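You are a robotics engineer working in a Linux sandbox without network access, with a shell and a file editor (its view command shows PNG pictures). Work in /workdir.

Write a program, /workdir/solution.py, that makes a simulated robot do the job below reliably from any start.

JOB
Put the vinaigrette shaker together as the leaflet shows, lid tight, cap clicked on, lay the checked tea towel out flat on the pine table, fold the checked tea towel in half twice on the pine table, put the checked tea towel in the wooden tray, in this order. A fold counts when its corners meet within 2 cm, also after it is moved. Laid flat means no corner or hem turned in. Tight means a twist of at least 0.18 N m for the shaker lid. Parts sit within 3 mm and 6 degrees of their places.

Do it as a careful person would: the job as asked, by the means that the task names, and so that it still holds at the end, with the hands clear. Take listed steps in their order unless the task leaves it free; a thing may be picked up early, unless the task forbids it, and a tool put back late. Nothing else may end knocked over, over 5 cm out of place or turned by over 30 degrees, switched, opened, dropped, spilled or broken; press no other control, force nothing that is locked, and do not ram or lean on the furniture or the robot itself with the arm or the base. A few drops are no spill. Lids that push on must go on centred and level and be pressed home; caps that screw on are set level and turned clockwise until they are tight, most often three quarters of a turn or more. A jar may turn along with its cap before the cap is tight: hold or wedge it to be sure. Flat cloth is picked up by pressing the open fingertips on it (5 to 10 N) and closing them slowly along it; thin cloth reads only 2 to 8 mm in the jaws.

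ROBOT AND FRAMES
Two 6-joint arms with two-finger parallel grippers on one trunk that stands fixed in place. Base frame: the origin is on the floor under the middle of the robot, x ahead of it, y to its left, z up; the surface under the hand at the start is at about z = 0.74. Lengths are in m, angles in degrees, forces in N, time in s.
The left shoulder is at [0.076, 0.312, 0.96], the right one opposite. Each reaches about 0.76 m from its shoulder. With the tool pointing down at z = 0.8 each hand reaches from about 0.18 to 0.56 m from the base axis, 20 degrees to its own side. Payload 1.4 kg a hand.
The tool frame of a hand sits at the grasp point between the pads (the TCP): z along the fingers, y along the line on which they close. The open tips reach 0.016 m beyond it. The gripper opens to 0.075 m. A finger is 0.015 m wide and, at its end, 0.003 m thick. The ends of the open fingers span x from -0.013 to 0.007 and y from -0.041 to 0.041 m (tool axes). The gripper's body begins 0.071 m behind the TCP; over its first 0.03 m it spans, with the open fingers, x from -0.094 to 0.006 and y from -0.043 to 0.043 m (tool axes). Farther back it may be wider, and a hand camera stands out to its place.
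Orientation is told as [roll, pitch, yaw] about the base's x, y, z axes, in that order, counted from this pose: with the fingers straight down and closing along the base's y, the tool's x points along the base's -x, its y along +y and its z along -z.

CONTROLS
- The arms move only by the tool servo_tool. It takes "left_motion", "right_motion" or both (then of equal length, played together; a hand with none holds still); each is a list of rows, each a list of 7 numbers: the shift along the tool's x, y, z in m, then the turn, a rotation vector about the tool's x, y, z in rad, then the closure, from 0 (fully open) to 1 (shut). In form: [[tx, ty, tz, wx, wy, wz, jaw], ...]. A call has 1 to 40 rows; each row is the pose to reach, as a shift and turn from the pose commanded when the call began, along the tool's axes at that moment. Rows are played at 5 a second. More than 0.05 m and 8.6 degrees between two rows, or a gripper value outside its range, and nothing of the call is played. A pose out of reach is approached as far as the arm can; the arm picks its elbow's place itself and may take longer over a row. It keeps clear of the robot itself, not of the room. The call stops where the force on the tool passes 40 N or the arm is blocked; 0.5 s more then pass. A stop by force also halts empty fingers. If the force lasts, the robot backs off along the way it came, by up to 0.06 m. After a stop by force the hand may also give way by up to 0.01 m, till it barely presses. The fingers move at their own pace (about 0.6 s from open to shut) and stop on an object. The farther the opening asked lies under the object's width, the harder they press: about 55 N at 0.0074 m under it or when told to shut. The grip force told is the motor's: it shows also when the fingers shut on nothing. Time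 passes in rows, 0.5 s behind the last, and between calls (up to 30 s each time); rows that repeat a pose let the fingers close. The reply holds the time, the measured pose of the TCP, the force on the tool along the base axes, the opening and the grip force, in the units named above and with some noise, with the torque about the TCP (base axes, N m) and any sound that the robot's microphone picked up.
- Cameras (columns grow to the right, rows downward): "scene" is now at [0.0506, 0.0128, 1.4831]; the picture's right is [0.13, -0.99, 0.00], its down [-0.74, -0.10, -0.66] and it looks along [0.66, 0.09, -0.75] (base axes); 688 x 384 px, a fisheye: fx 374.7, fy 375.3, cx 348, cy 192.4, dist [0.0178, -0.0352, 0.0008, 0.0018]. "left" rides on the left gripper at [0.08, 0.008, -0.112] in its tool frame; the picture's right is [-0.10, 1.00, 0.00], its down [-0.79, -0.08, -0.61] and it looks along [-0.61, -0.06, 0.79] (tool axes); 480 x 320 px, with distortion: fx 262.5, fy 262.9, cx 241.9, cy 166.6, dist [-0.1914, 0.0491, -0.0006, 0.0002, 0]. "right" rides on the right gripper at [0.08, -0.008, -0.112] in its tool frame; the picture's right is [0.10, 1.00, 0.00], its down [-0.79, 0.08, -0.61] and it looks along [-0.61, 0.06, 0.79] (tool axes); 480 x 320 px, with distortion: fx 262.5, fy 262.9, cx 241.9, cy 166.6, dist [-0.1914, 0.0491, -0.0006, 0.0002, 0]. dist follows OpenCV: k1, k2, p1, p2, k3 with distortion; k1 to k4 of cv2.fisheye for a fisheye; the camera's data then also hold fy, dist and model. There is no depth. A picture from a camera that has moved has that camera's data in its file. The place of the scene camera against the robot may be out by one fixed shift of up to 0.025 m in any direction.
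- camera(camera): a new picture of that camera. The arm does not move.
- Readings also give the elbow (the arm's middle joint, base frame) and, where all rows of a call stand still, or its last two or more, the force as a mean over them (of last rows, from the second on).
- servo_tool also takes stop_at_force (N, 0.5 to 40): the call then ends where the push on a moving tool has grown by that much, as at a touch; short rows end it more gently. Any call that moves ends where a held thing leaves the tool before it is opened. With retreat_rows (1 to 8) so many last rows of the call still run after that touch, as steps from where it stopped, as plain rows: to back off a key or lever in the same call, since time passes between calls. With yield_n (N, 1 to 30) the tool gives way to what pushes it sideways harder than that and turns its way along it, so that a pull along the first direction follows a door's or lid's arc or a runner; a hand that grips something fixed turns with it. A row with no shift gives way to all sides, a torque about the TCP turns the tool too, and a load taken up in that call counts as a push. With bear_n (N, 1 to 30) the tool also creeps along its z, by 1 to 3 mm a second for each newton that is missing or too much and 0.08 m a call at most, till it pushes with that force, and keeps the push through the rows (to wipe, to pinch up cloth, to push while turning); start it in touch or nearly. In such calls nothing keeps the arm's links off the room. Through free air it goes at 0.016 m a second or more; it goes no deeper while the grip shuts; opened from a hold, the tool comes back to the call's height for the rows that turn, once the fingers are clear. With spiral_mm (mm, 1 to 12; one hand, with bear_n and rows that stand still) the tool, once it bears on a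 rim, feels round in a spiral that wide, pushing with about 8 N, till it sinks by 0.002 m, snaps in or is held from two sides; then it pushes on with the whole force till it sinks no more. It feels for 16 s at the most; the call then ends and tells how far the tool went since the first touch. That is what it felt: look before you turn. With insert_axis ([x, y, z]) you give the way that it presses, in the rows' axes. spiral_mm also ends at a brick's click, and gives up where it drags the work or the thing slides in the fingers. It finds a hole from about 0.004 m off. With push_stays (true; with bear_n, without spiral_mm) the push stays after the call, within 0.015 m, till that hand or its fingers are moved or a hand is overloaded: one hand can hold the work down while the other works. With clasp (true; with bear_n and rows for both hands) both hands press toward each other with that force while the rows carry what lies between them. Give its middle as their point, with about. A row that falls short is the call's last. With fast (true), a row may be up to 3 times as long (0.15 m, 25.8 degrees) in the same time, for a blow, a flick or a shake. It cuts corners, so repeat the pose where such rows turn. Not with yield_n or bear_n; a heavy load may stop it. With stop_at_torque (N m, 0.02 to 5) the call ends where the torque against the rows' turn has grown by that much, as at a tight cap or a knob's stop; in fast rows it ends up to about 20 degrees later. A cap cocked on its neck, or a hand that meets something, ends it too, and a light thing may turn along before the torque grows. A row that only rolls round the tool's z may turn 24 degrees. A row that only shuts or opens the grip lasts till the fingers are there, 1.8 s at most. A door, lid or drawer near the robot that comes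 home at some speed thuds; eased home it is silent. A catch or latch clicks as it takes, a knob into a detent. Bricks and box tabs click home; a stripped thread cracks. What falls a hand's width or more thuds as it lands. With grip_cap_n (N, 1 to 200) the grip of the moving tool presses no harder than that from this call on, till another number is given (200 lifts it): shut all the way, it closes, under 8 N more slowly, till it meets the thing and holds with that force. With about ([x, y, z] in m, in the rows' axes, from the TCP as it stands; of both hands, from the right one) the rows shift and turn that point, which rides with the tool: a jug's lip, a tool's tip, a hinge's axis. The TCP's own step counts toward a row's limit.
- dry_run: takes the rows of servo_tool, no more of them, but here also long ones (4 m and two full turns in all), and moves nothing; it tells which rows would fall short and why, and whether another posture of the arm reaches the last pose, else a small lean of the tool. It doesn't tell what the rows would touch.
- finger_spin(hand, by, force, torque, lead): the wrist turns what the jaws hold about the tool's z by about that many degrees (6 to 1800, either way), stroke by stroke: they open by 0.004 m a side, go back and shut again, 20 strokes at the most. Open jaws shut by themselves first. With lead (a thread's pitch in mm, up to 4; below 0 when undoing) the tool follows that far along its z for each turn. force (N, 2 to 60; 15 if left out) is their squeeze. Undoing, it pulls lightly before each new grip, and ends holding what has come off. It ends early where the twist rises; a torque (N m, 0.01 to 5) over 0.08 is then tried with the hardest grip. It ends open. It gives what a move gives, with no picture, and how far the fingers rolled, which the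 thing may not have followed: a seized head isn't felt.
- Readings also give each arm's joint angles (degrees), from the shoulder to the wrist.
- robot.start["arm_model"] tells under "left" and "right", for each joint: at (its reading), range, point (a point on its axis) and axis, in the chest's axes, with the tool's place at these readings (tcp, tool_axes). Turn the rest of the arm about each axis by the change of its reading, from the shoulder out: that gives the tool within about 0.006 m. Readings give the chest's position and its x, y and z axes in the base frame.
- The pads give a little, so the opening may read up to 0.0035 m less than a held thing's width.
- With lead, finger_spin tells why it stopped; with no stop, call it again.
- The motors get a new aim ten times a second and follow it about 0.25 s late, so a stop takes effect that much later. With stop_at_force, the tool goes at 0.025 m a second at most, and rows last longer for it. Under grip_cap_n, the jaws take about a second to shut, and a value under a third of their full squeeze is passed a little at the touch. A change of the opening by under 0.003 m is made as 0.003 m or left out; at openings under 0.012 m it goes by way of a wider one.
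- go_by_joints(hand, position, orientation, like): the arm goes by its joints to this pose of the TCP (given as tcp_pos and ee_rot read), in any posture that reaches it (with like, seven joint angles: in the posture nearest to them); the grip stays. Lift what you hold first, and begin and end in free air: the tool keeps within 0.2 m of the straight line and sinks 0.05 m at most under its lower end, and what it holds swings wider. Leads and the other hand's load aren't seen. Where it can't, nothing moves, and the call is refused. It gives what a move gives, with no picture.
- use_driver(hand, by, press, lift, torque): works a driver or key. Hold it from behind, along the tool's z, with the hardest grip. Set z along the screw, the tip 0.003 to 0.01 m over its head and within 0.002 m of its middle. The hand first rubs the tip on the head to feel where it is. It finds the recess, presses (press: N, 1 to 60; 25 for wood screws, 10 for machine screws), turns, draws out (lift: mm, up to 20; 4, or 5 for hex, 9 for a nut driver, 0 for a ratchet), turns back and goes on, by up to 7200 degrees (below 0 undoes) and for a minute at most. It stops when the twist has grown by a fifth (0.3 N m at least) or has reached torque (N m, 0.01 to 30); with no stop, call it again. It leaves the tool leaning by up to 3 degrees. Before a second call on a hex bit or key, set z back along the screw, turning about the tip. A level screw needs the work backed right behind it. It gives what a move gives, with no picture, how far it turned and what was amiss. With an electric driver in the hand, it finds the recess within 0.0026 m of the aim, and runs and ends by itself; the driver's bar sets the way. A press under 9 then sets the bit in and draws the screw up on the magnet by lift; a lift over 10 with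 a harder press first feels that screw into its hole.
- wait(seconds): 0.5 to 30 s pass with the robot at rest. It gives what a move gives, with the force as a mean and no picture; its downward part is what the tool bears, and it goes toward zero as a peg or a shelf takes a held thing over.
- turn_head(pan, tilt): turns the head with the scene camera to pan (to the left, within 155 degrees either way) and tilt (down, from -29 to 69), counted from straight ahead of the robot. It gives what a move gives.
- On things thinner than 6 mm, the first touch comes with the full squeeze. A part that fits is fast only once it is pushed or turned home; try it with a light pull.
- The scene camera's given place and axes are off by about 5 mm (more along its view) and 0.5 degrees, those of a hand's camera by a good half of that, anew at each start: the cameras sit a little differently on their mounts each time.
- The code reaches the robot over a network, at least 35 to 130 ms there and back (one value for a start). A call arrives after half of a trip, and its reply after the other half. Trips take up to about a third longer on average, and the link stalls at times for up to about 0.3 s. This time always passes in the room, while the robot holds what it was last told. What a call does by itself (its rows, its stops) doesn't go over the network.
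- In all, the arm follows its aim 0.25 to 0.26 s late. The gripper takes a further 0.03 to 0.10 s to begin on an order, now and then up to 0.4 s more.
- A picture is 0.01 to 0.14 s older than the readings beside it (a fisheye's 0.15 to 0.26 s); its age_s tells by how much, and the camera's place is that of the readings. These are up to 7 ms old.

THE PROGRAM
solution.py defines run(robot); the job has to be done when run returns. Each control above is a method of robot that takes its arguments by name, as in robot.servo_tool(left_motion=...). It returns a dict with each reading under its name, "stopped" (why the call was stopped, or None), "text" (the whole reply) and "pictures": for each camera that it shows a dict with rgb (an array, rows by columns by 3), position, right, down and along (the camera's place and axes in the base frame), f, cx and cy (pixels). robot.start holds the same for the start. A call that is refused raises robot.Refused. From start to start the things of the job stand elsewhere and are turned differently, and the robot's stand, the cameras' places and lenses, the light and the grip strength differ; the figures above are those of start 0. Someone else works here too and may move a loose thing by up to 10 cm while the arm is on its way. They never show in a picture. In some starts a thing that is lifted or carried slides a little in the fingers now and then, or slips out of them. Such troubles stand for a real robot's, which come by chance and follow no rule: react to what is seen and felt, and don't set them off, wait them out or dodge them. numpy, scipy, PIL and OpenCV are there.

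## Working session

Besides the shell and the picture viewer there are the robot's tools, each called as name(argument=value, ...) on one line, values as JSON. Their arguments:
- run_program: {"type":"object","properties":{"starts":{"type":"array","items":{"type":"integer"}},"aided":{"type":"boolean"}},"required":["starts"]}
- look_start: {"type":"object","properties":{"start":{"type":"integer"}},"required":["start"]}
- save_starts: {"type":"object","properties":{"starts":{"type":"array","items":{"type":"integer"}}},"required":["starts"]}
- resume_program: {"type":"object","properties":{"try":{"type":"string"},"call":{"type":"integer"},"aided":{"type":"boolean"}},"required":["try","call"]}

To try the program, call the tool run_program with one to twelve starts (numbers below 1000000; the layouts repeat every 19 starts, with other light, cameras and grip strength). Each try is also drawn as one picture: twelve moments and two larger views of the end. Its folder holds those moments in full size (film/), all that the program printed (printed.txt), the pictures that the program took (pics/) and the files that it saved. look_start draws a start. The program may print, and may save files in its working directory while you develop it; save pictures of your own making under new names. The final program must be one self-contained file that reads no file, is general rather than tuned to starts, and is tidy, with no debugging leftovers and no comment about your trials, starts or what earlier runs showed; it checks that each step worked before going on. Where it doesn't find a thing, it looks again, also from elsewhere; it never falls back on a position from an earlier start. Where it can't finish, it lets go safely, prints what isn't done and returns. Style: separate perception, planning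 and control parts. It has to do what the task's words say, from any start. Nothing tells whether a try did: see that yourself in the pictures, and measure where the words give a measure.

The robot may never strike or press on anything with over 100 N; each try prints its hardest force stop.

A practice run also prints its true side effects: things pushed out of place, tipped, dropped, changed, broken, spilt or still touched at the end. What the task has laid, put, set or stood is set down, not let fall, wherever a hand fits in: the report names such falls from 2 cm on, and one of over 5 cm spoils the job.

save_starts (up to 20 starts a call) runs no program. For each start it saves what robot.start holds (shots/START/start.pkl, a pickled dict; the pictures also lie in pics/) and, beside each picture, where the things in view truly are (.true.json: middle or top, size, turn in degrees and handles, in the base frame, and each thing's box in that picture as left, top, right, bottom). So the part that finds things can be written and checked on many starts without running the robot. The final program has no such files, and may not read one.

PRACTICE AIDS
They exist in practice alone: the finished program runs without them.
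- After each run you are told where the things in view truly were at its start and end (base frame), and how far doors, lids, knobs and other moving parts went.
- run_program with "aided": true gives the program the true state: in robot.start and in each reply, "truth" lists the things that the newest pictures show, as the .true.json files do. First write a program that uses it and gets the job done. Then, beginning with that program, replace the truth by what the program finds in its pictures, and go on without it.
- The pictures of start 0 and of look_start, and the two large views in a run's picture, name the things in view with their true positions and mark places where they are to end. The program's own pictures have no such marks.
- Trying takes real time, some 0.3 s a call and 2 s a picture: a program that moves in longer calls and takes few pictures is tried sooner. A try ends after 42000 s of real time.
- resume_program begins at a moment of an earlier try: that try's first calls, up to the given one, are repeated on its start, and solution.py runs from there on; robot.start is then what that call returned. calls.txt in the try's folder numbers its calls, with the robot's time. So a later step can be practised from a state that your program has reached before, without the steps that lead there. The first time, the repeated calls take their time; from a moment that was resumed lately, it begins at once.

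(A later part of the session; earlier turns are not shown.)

View /workdir/view/a.png

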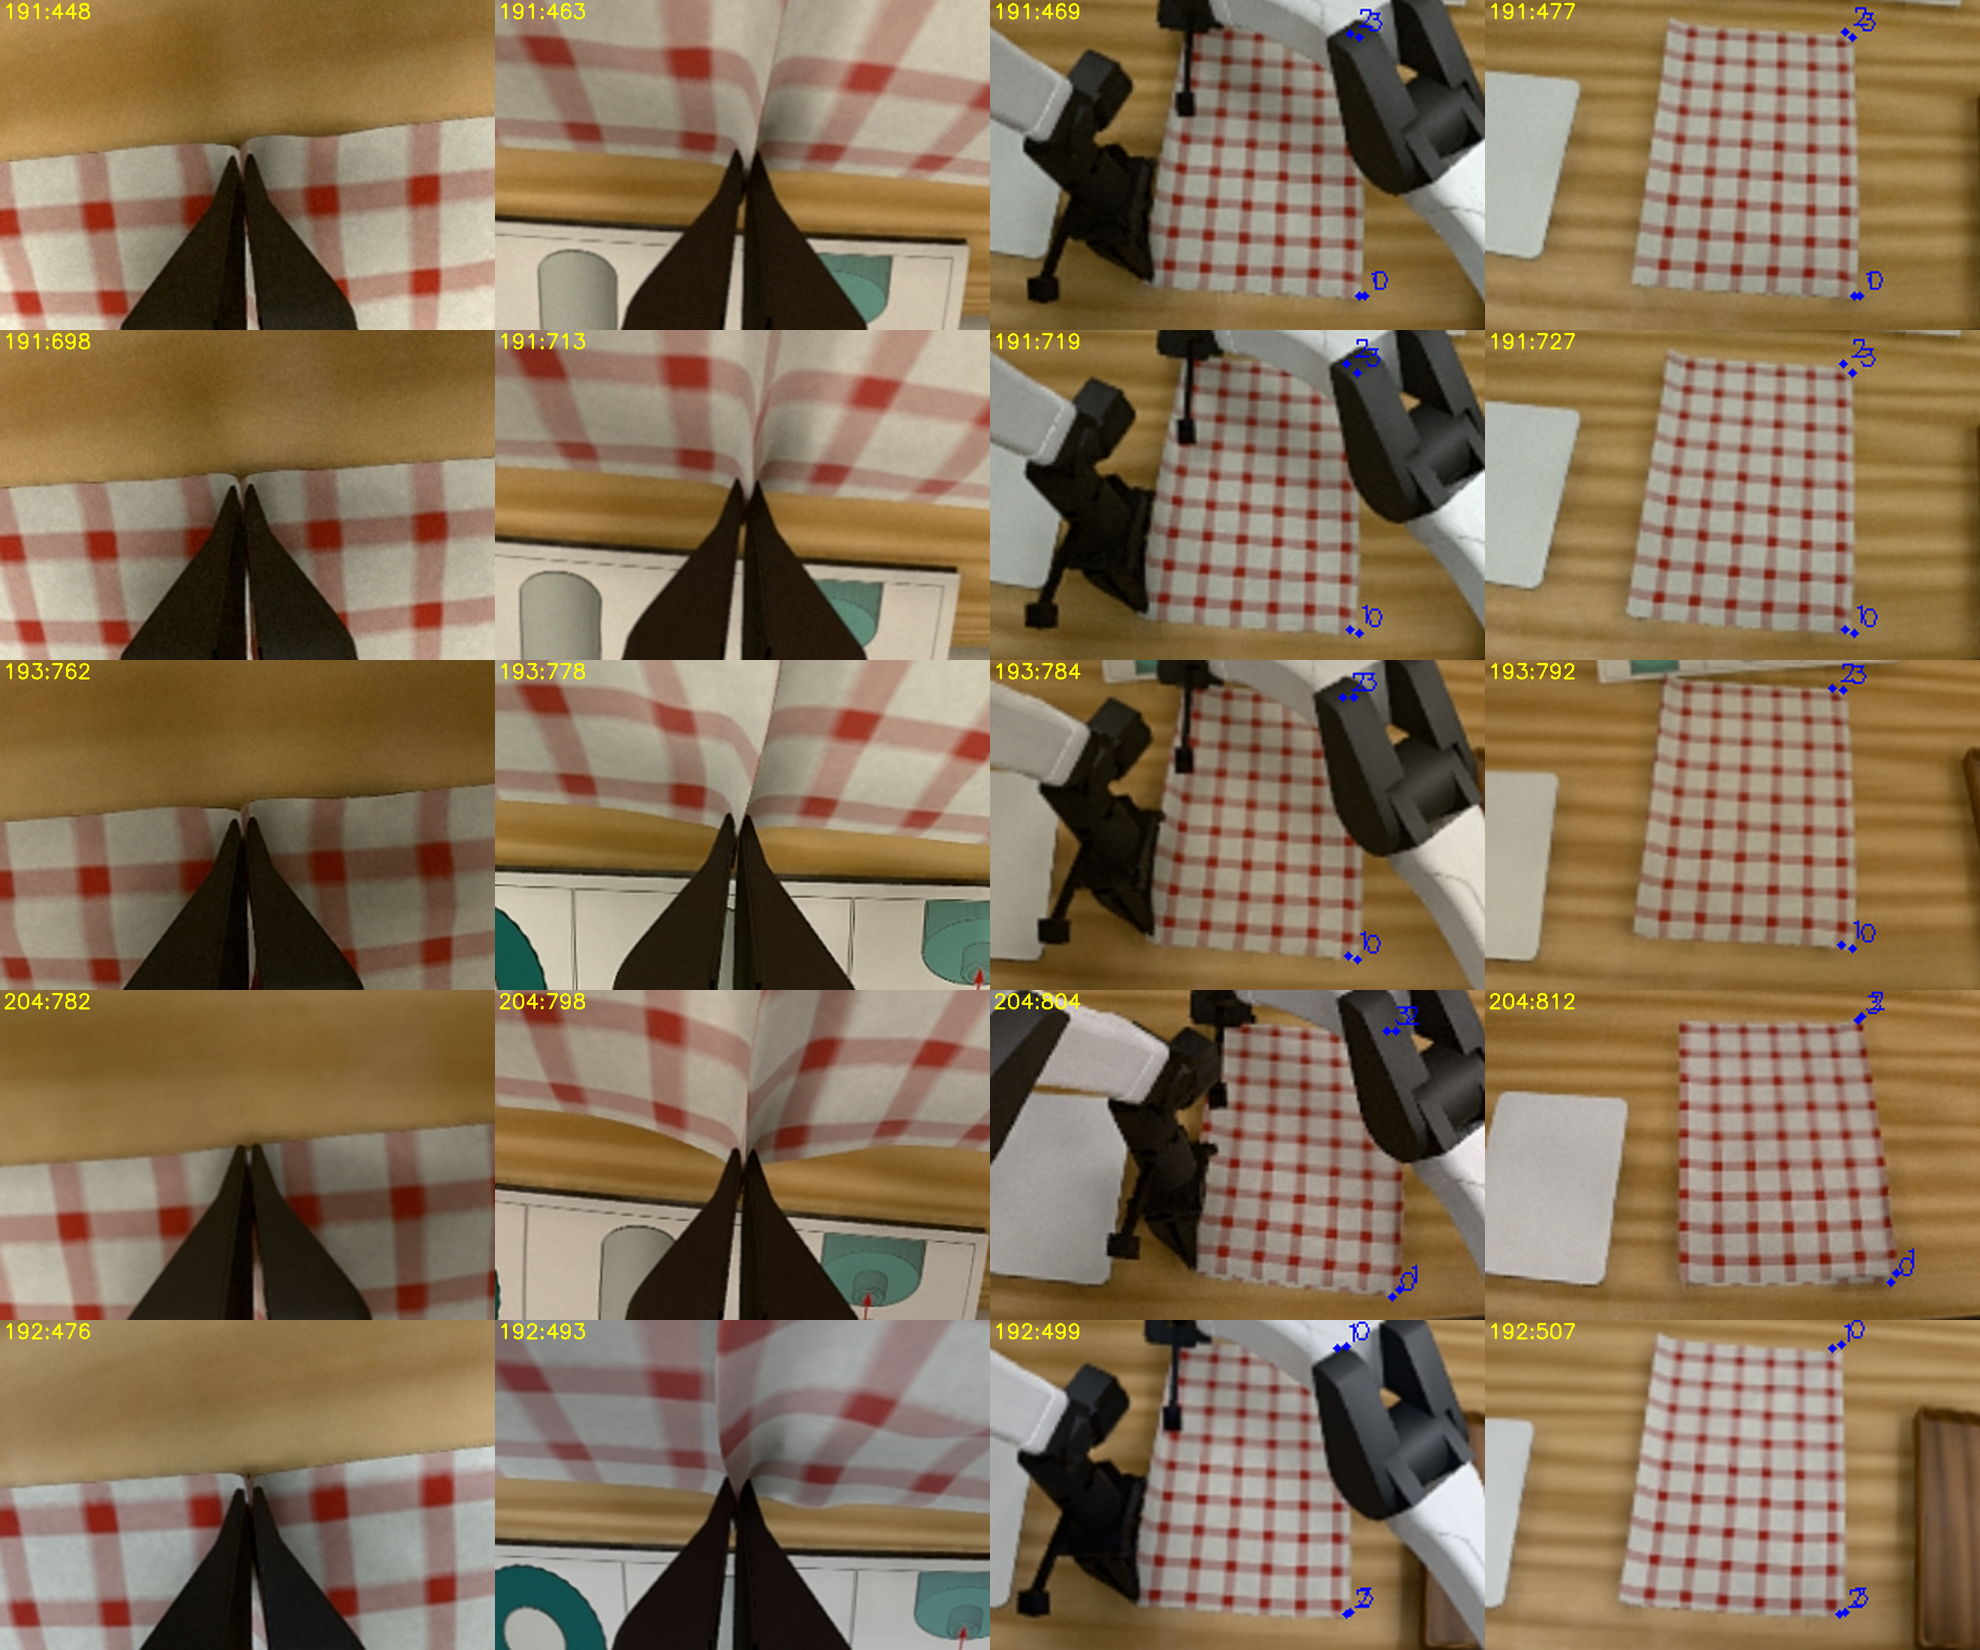

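```bash
cd /workdir/runs; t(){ awk -F'[][]' -v a=$2 -v b=$3 '($2>=a && $2<=b)' 136_start$1/trace.txt | grep -v -E "settle|checkpoint|aim " | cut -c1-200; echo; }; t 199 30 118; t 203 30 195; t 191 36 47; t 192 36 70; t 194 36 48; t 190 220 230
```

```text
[33] calibrated [ -0.4   0.1   0.3   1.6   1.6   1.3   7.   -4.5  -0.4   2.7   0.2  -0.6  -0.3   0.2  -0.1   0.6   1.1   0.2   1.4  -0.    0.   11.1  -2.8  10.5   4.7   0.4  -3.4  -0.5   0.1  -0.2 -13
[33] find lid 0.9397 0.8653 [0.253 0.418 0.765] 12.67
[33] find strainer 0.9478 0.9516 [0.439 0.353 0.754] 9.446e-05
[33] find bottle 0.6181 0.6854 [0.511 0.184 0.8  ] 0.001101
[33] find bottle 0.4851 0.4319 [0.515 0.187 0.803] 7.905
[33] find bottle 0.4308 0.2565 [0.496 0.169 0.8  ] 0.000353
[33] find cap 0.9716 0.9788 [0.303 0.139 0.748] 3.223e-05
[37] located bottle 0.7931 [0.512 0.184 0.8  ] 0.0004403 err [-1.4 -1.2  0.2] t0/0
[39] last look 0.6916 [1.273 0.319 0.098]
[44] gripped 0.0552 [ 1.109  2.653 -0.635]
[45]    > stopped in row 7 (left hand): the held thing left the tool; the commanded pose is now the measured one
[45] TROUBLE 111 stopped in row 7 (left hand): the held thing left  ['base', 'pick', 'straight']
[49] held 0.2373 [ 0.818  0.196 45.253] 3.931 err [-110.6   16.9   30.9] t4/0
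[59] lowered [ -0.922   0.827 -16.057] [-0.04 -0.12  0.98]
[69] located bottle 0.1518 [0.408 0.2   0.8  ] 0.0004073 err [-108.1   16.3   -0. ] t0/0
[79] find bottle 0.5769 0.7166 [0.513 0.183 0.8  ] 0.0005036
[79] find bottle 0.5089 0.3943 [0.54  0.189 0.78 ] 77.91
[79] find bottle 0.4772 0.3129 [0.533 0.156 0.771] 95.8
[83] located bottle 0.7976 [0.515 0.183 0.8  ] 0.0003155 err [-1.  -1.3  0.2] t0/0
[85] last look 0.6328 [ 1.459 -1.58   0.612]
[90] gripped 0.0546 [ 0.101  1.976 -2.145]
[92]    > stopped in row 2 (left hand): the held thing left the tool; the commanded pose is now the measured one
[92] TROUBLE 210 stopped in row 2 (left hand): the held thing left  ['base', 'put', 'carry']
[104] find bottle 0.5707 0.6066 [0.545 0.014 0.768] 89.43
[104] find bottle 0.5656 0.6279 [0.545 0.014 0.768] 89.12
[104] find bottle 0.4874 0.3547 [0.503 0.025 0.803] 8.215
[108] located bottle 0.4828 [0.547 0.012 0.768] 90.5 err [ 0.5 -2.9  0.2] t91/90
[108] TROUBLE 250 there is no way to take the bottle ['base', 'upright', 'pick']
[115] located bottle 0.4934 [0.549 0.012 0.768] 89.79 err [ 1.6 -2.9 -0.3] t90/90
[115] TROUBLE 270 there is no way to take the bottle ['base', 'upright', 'pick']
[118] SHAKER FAILED ", line 3717, in repeated

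[33] calibrated [ -0.2  -0.1   0.2  -1.1  -0.4   0.5  -5.2   0.9   0.4  -1.6  -0.1   0.1  -0.2   0.1   0.3  -0.    1.2  -0.1   0.    1.8   0.1   3.7  -5.6  10.6   5.2   0.1   1.1  -0.1  -0.1   0.2  -1
[33] find lid 0.8663 0.9147 [0.304 0.414 0.766] 0.0001117
[33] find strainer 0.3977 0.8614 [0.397 0.438 0.751] 11.68
[33] find strainer 0.3752 0.3179 [ 0.27  -0.241  0.747] 2.091e-06
[33] find strainer 0.3453 0.3698 [ 0.271 -0.027  0.747] 5.098e-05
[33] find bottle 0.5759 0.6288 [0.435 0.267 0.807] 0.0002004
[33] find bottle 0.4405 0.6315 [0.435 0.267 0.807] 0.0002048
[33] find cap 0.9715 0.9818 [0.324 0.157 0.748] 2.249e-05
[37] located bottle 0.5941 [0.434 0.267 0.807] 3.748e-05 err [-3.4 -1.   0.3] t0/0
[39] last look 0.628 [ 0.326 -1.385  0.285]
[43] gripped 0.0548 [-0.342  0.556 -1.57 ]
[46]    > stopped in row 1 (left hand): the held thing left the tool; the commanded pose is now the measured one
[46] TROUBLE 105 stopped in row 1 (left hand): the held thing left  ['base', 'put', 'carry']
[58] find bottle 0.6838 0.7398 [0.535 0.152 0.767] 91.18
[58] find bottle 0.6267 0.7404 [0.535 0.152 0.767] 91.19
[58] find bottle 0.5212 0.368 [0.482 0.158 0.766] 91.79
[62] located bottle 0.5894 [0.535 0.153 0.767] 88.67 err [-0.4 -3.  -0.9] t89/90
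[65] last look 0.5031 [-6.463  0.486  2.607]
[70] gripped 0.0544 [ 0.119  1.921 -0.787]
[74] held 0.5226 [ 4.224 -0.312 -0.333] 2.724 err [-2.  -1.9 -2.2] t92/91
[82] lowered [ 1.096  0.734 -2.226] [ 0.03 -1.26  4.99]
[90] located bottle 0.5612 [0.448 0.181 0.769] 88.82 err [-2.9 -1.6  1. ] t89/90
[92] last look 0.4668 [ -1.175  -4.229 -12.072]
[96] gripped 0.0548 [ 1.775 -1.918  1.332]
[100] held 0.6338 [9.552 0.483 2.385] 2.632 err [-10.3   1.5   3.4] t2/1
[107] lowered [ 9.338 -0.958  3.703] [-0.83 -0.5   4.36]
[115] located bottle 0.7386 [0.448 0.217 0.8  ] 0.0007531 err [-2.4 -1.9  0.2] t0/0
[119] located strainer 0.8633 [0.396 0.439 0.753] 18.93 err [-2.6 -0.1 -0.2] t19/20
[121] last look 0.8341 [ 0.307 -1.078  0.225]
[125] gripped 0.0477 [ 0.05  -1.068 -1.419]
[128]    > heard: thud | stopped in row 18 (left hand): the held thing left the tool; the commanded pose is now the measured one
[128] TROUBLE 273 stopped in row 18 (left hand): the held thing left ['bring', 'carry', 'travel']
[134] located bottle 0.7296 [0.448 0.218 0.8  ] 0.0004048 err [-2.  -1.3  0.1] t0/0
[144] find strainer 0.8651 0.5686 [0.403 0.278 0.755] 176.7
[149] located strainer 0.7693 [0.404 0.28  0.755] 177 err [-2.3 -1.2  1.1] t177/180
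[151] last look 0.2919 [-5.271  1.159 -0.606]
[151] TROUBLE 322 the strainer is no longer where it was ['bring', 'upright', 'pick']
[158] located bottle 0.7344 [0.448 0.218 0.8  ] 0.0004026 err [-2.2 -1.5  0.1] t0/0
[160] last look 0.6765 [-1.101 -0.265  0.162]
[164] gripped 0.0551 [-1.035  1.228 -1.962]
[168] held 0.7534 [-2.086 -0.193 44.551] 0.2483 err [-2.3 -2.4 -0.7] t0/0
[178] lowered [ 0.142  0.433 -1.142] [ 0.47 -1.02  5.49]
[186] located bottle 0.7486 [0.45  0.149 0.8  ] 0.0009527 err [-2.5 -0.6  0.4] t0/0
[190] located strainer 0.7519 [0.404 0.28  0.755] 176.2 err [-2.3 -1.4  1.3] t176/180
[192] last look 0.2876 [-6.475  1.485 -0.657]
[192] TROUBLE 404 the strainer is no longer where it was ['bring', 'upright', 'pick']
[195] SHAKER FAILED ", line 3717, in repeated

[37] located bottle 0.7394 [0.393 0.081 0.8  ] 0.0007031 err [-0.4 -0.4  0.4] t0/0
[39] last look 0.7645 [-1.328 -1.852  0.438]
[43] gripped 0.055 [-1.094  0.815 -2.302]
[46]    > stopped in row 6 (left hand): the held thing left the tool; the commanded pose is now the measured one
[46] TROUBLE 106 stopped in row 6 (left hand): the held thing left  ['base', 'put', 'carry']

[37] located bottle 0.7211 [0.562 0.233 0.768] 90.48 err [-0.1 -3.7  0. ] t90/90
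[40] last look 0.5145 [-5.016 -0.63   0.214]
[44] gripped 0.0555 [ 0.834  0.167 -1.668]
[46]    > heard: thud | stopped in row 6 (left hand): the held thing left the tool; the commanded pose is now the measured one
[46] TROUBLE 105 stopped in row 6 (left hand): the held thing left  ['base', 'upright', 'put']
[58] find bottle 0.6837 0.6672 [0.625 0.258 0.768] 90.9
[58] find bottle 0.6157 0.3386 [0.664 0.253 0.777] 81.34
[58] find bottle 0.6017 0.6667 [0.625 0.258 0.768] 90.89
[62] located bottle 0.7628 [0.625 0.26  0.768] 91.24 err [ 0.2 -4.2  0.4] t91/90
[65] last look 0.4772 [ 0.924 -1.979 -2.79 ]
[70]    > stopped in row 7 (left hand): the held thing left the tool; the commanded pose is now the measured one
[70] TROUBLE 158 stopped in row 7 (left hand): the held thing left  ['base', 'upright', 'pick']

[37] located bottle 0.5256 [0.574 0.222 0.767] 88.7 err [ 4.3 -0.2 -0.2] t89/90
[40] last look 0.5596 [-5.094  0.015 -2.351]
[46] gripped 0.0547 [ 0.051  1.462 -3.76 ]
[48]    > heard: thud | stopped in row 6 (left hand): the held thing left the tool; the commanded pose is now the measured one
[48] TROUBLE 112 stopped in row 6 (left hand): the held thing left  ['base', 'upright', 'put']

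[223] located shaker 0.9162 [0.377 0.452 0.811] 0.0002823 err [-0.7 -0.2  0.3] t0/0
[227] located cap 0.994 [0.277 0.159 0.753] 23.62 err [-1.1 -0.5  0.2] t24/23
[229] last look 0 [0. 0. 0.]
[229] TROUBLE 469 the cap is no longer where it was ['bring', 'pick', 'grasp']
```

```bash
cd /workdir/dev; python3 q.py 6 0.66 136_start199:93-108 136_start203:129-192
```

```text
26
```

View /workdir/view/a.png

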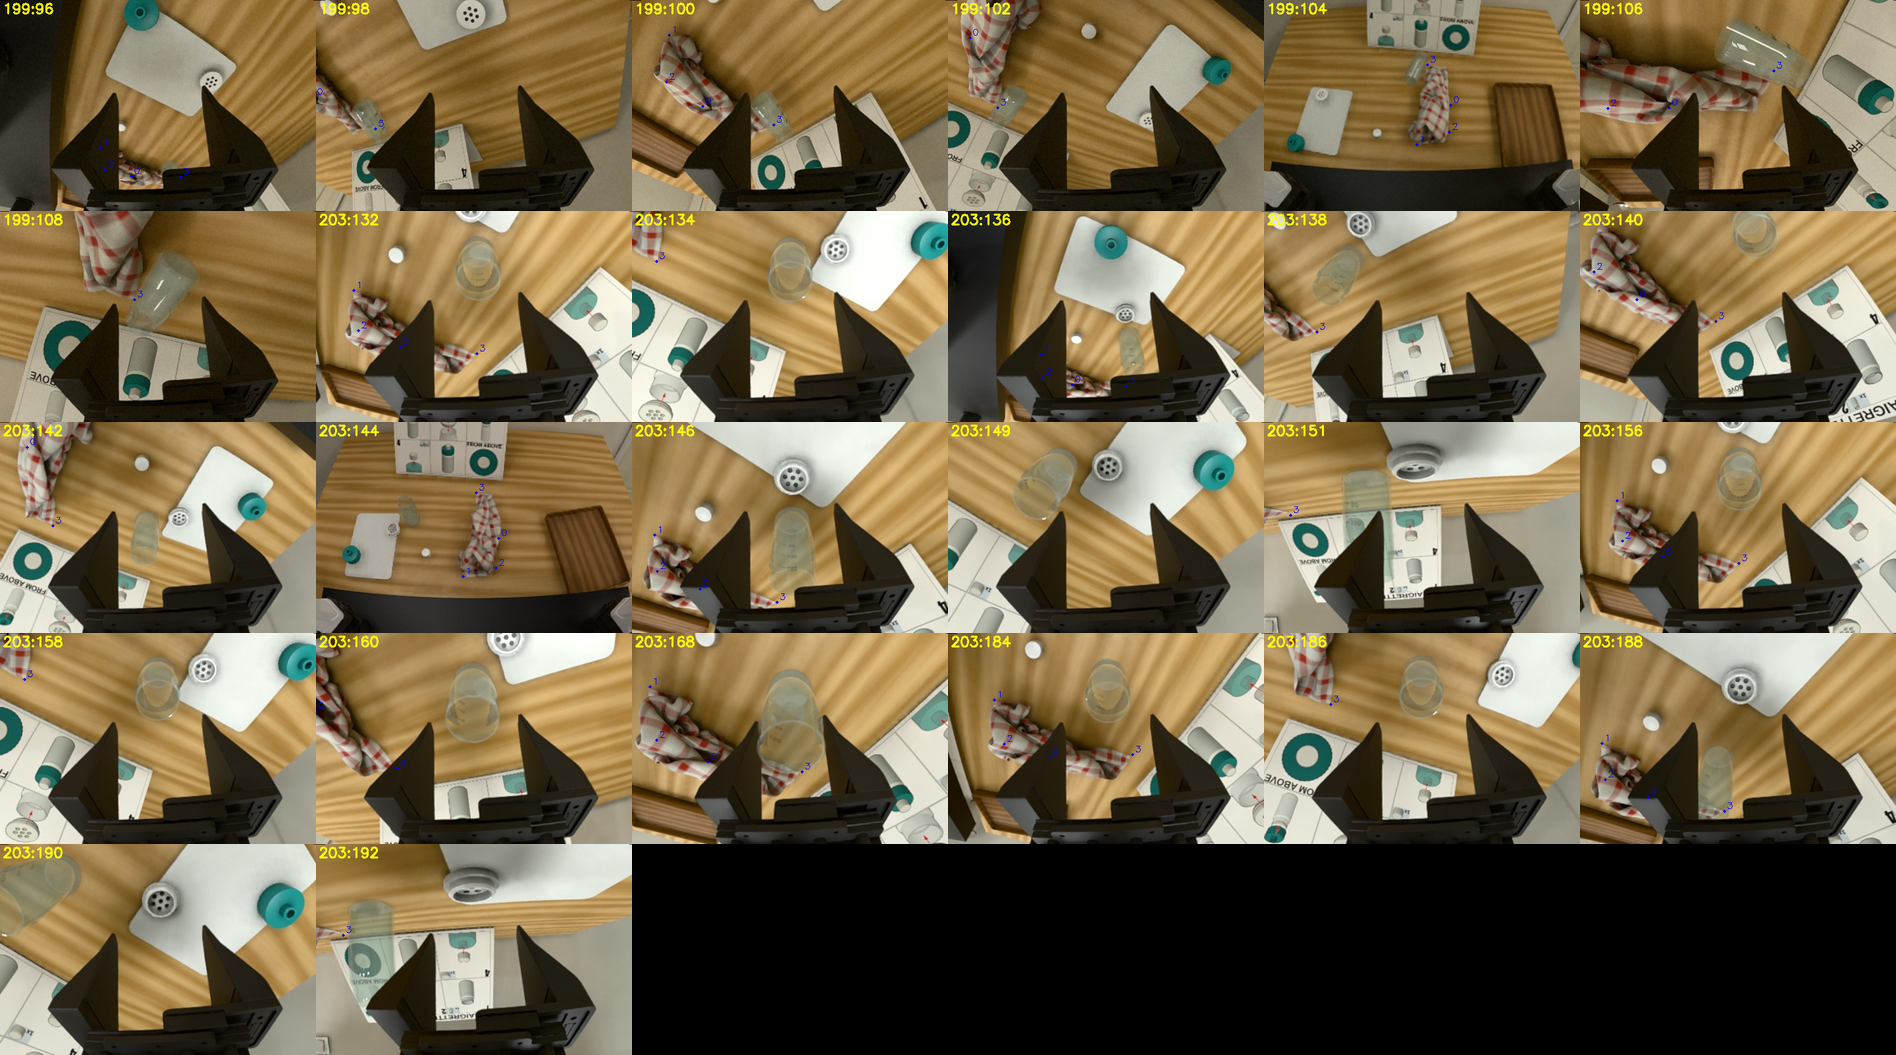

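```bash
cd /workdir/dev; wc -l src/*; ls; ls ../runs | tail -15
```

```text
   224 src/10_geometry.py
   257 src/20_view.py
   104 src/22_calibration.py
    77 src/23_layout.py
   406 src/24_parts.py
   266 src/26_cloth.py
   344 src/30_planning.py
   321 src/32_cloth_planning.py
   283 src/40_control.py
    56 src/50_job.py
   381 src/52_shaker.py
   478 src/60_towel.py
   248 src/62_folds.py
    94 src/64_stow.py
    55 src/70_run.py
  3594 total
a.py
a1.py
a2.py
a3.py
a4.py
a5.py
a6.py
a7.py
a8.py
a9.py
b.py
b2.py
b3.py
b4.py
base0.py
base1.py
base2.py
build.py
c1.py
c2.py
c3.py
c4.py
c5.py
c6.py
c7.py
cam.py
corners.pkl
d1.py
d2.py
d3.py
d4.py
d5.py
d6.py
d7.py
d8.py
d9.py
data.py
dbg.py
dry.pkl
dry.py
e.py
e1.py
e2.py
e3.py
e4.py
e5.py
e6.py
e7.py
e8.py
ed.py
env.py
err.pkl
err_005_start17.pkl
err_005_start3.pkl
f1.py
f2.py
f3.py
fake.py
fk.py
fk2.py
g1.py
g2.py
h1.py
h2.py
kin.py
layouts.pkl
lint.py
m1.py
mc.py
mk.sh
mont.py
o1.py
o2.py
o3.py
ortho.py
overviews.pkl
p.py
p0.py
p1.py
p10.py
p11.py
p12.py
p2.py
p3.py
p4.py
p5.py
p6.py
p7.py
p8.py
p9.py
pairs.pkl
q.py
q1.py
q2.py
q3.py
q4.py
q5.py
q6.py
r1.py
r2.py
replay.py
s1.py
s2.py
src
src_bak_038
src_bak_064
src_bak_074
src_bak_101
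src_bak_101b
src_bak_103
src_bak_104
src_bak_107
src_bak_108
src_bak_109
src_bak_128
src_bak_134
src_bak_135
t.sh
t1.py
t2.py
t3.py
t4.py
t5.py
t6.py
t7.py
t8.py
t9.py
tr.sh
uvs.py
v1.py
v2.py
v3.py
v4.py
v5.py
v6.py
v7.py
v8.py
v9.py
w1.py
w2.py
w3.py
x1.py
x10.py
x11.py
x12.py
x13.py
x14.py
x15.py
x2.py
x3.py
x4.py
x5.py
x6.py
x7.py
x8.py
x9.py
xd.py
xf.py
xg.py
xh.py
xi.py
xj.py
xk.py
xl.py
xm.py
xn.py
xo.py
xp.py
xs.py
xt.py
xu.py
xv.py
y0.py
y1.py
y2.py
y3.py
y4.py
y5.py
y6.py
y7.py
y8.py
y9.py
z.py
z1.py
z2.py
zz.sh
135_start187
135_start188
135_start189
136_start190
136_start191
136_start192
136_start193
136_start194
136_start197
136_start199
136_start200
136_start201
136_start203
136_start204
136_start205
```

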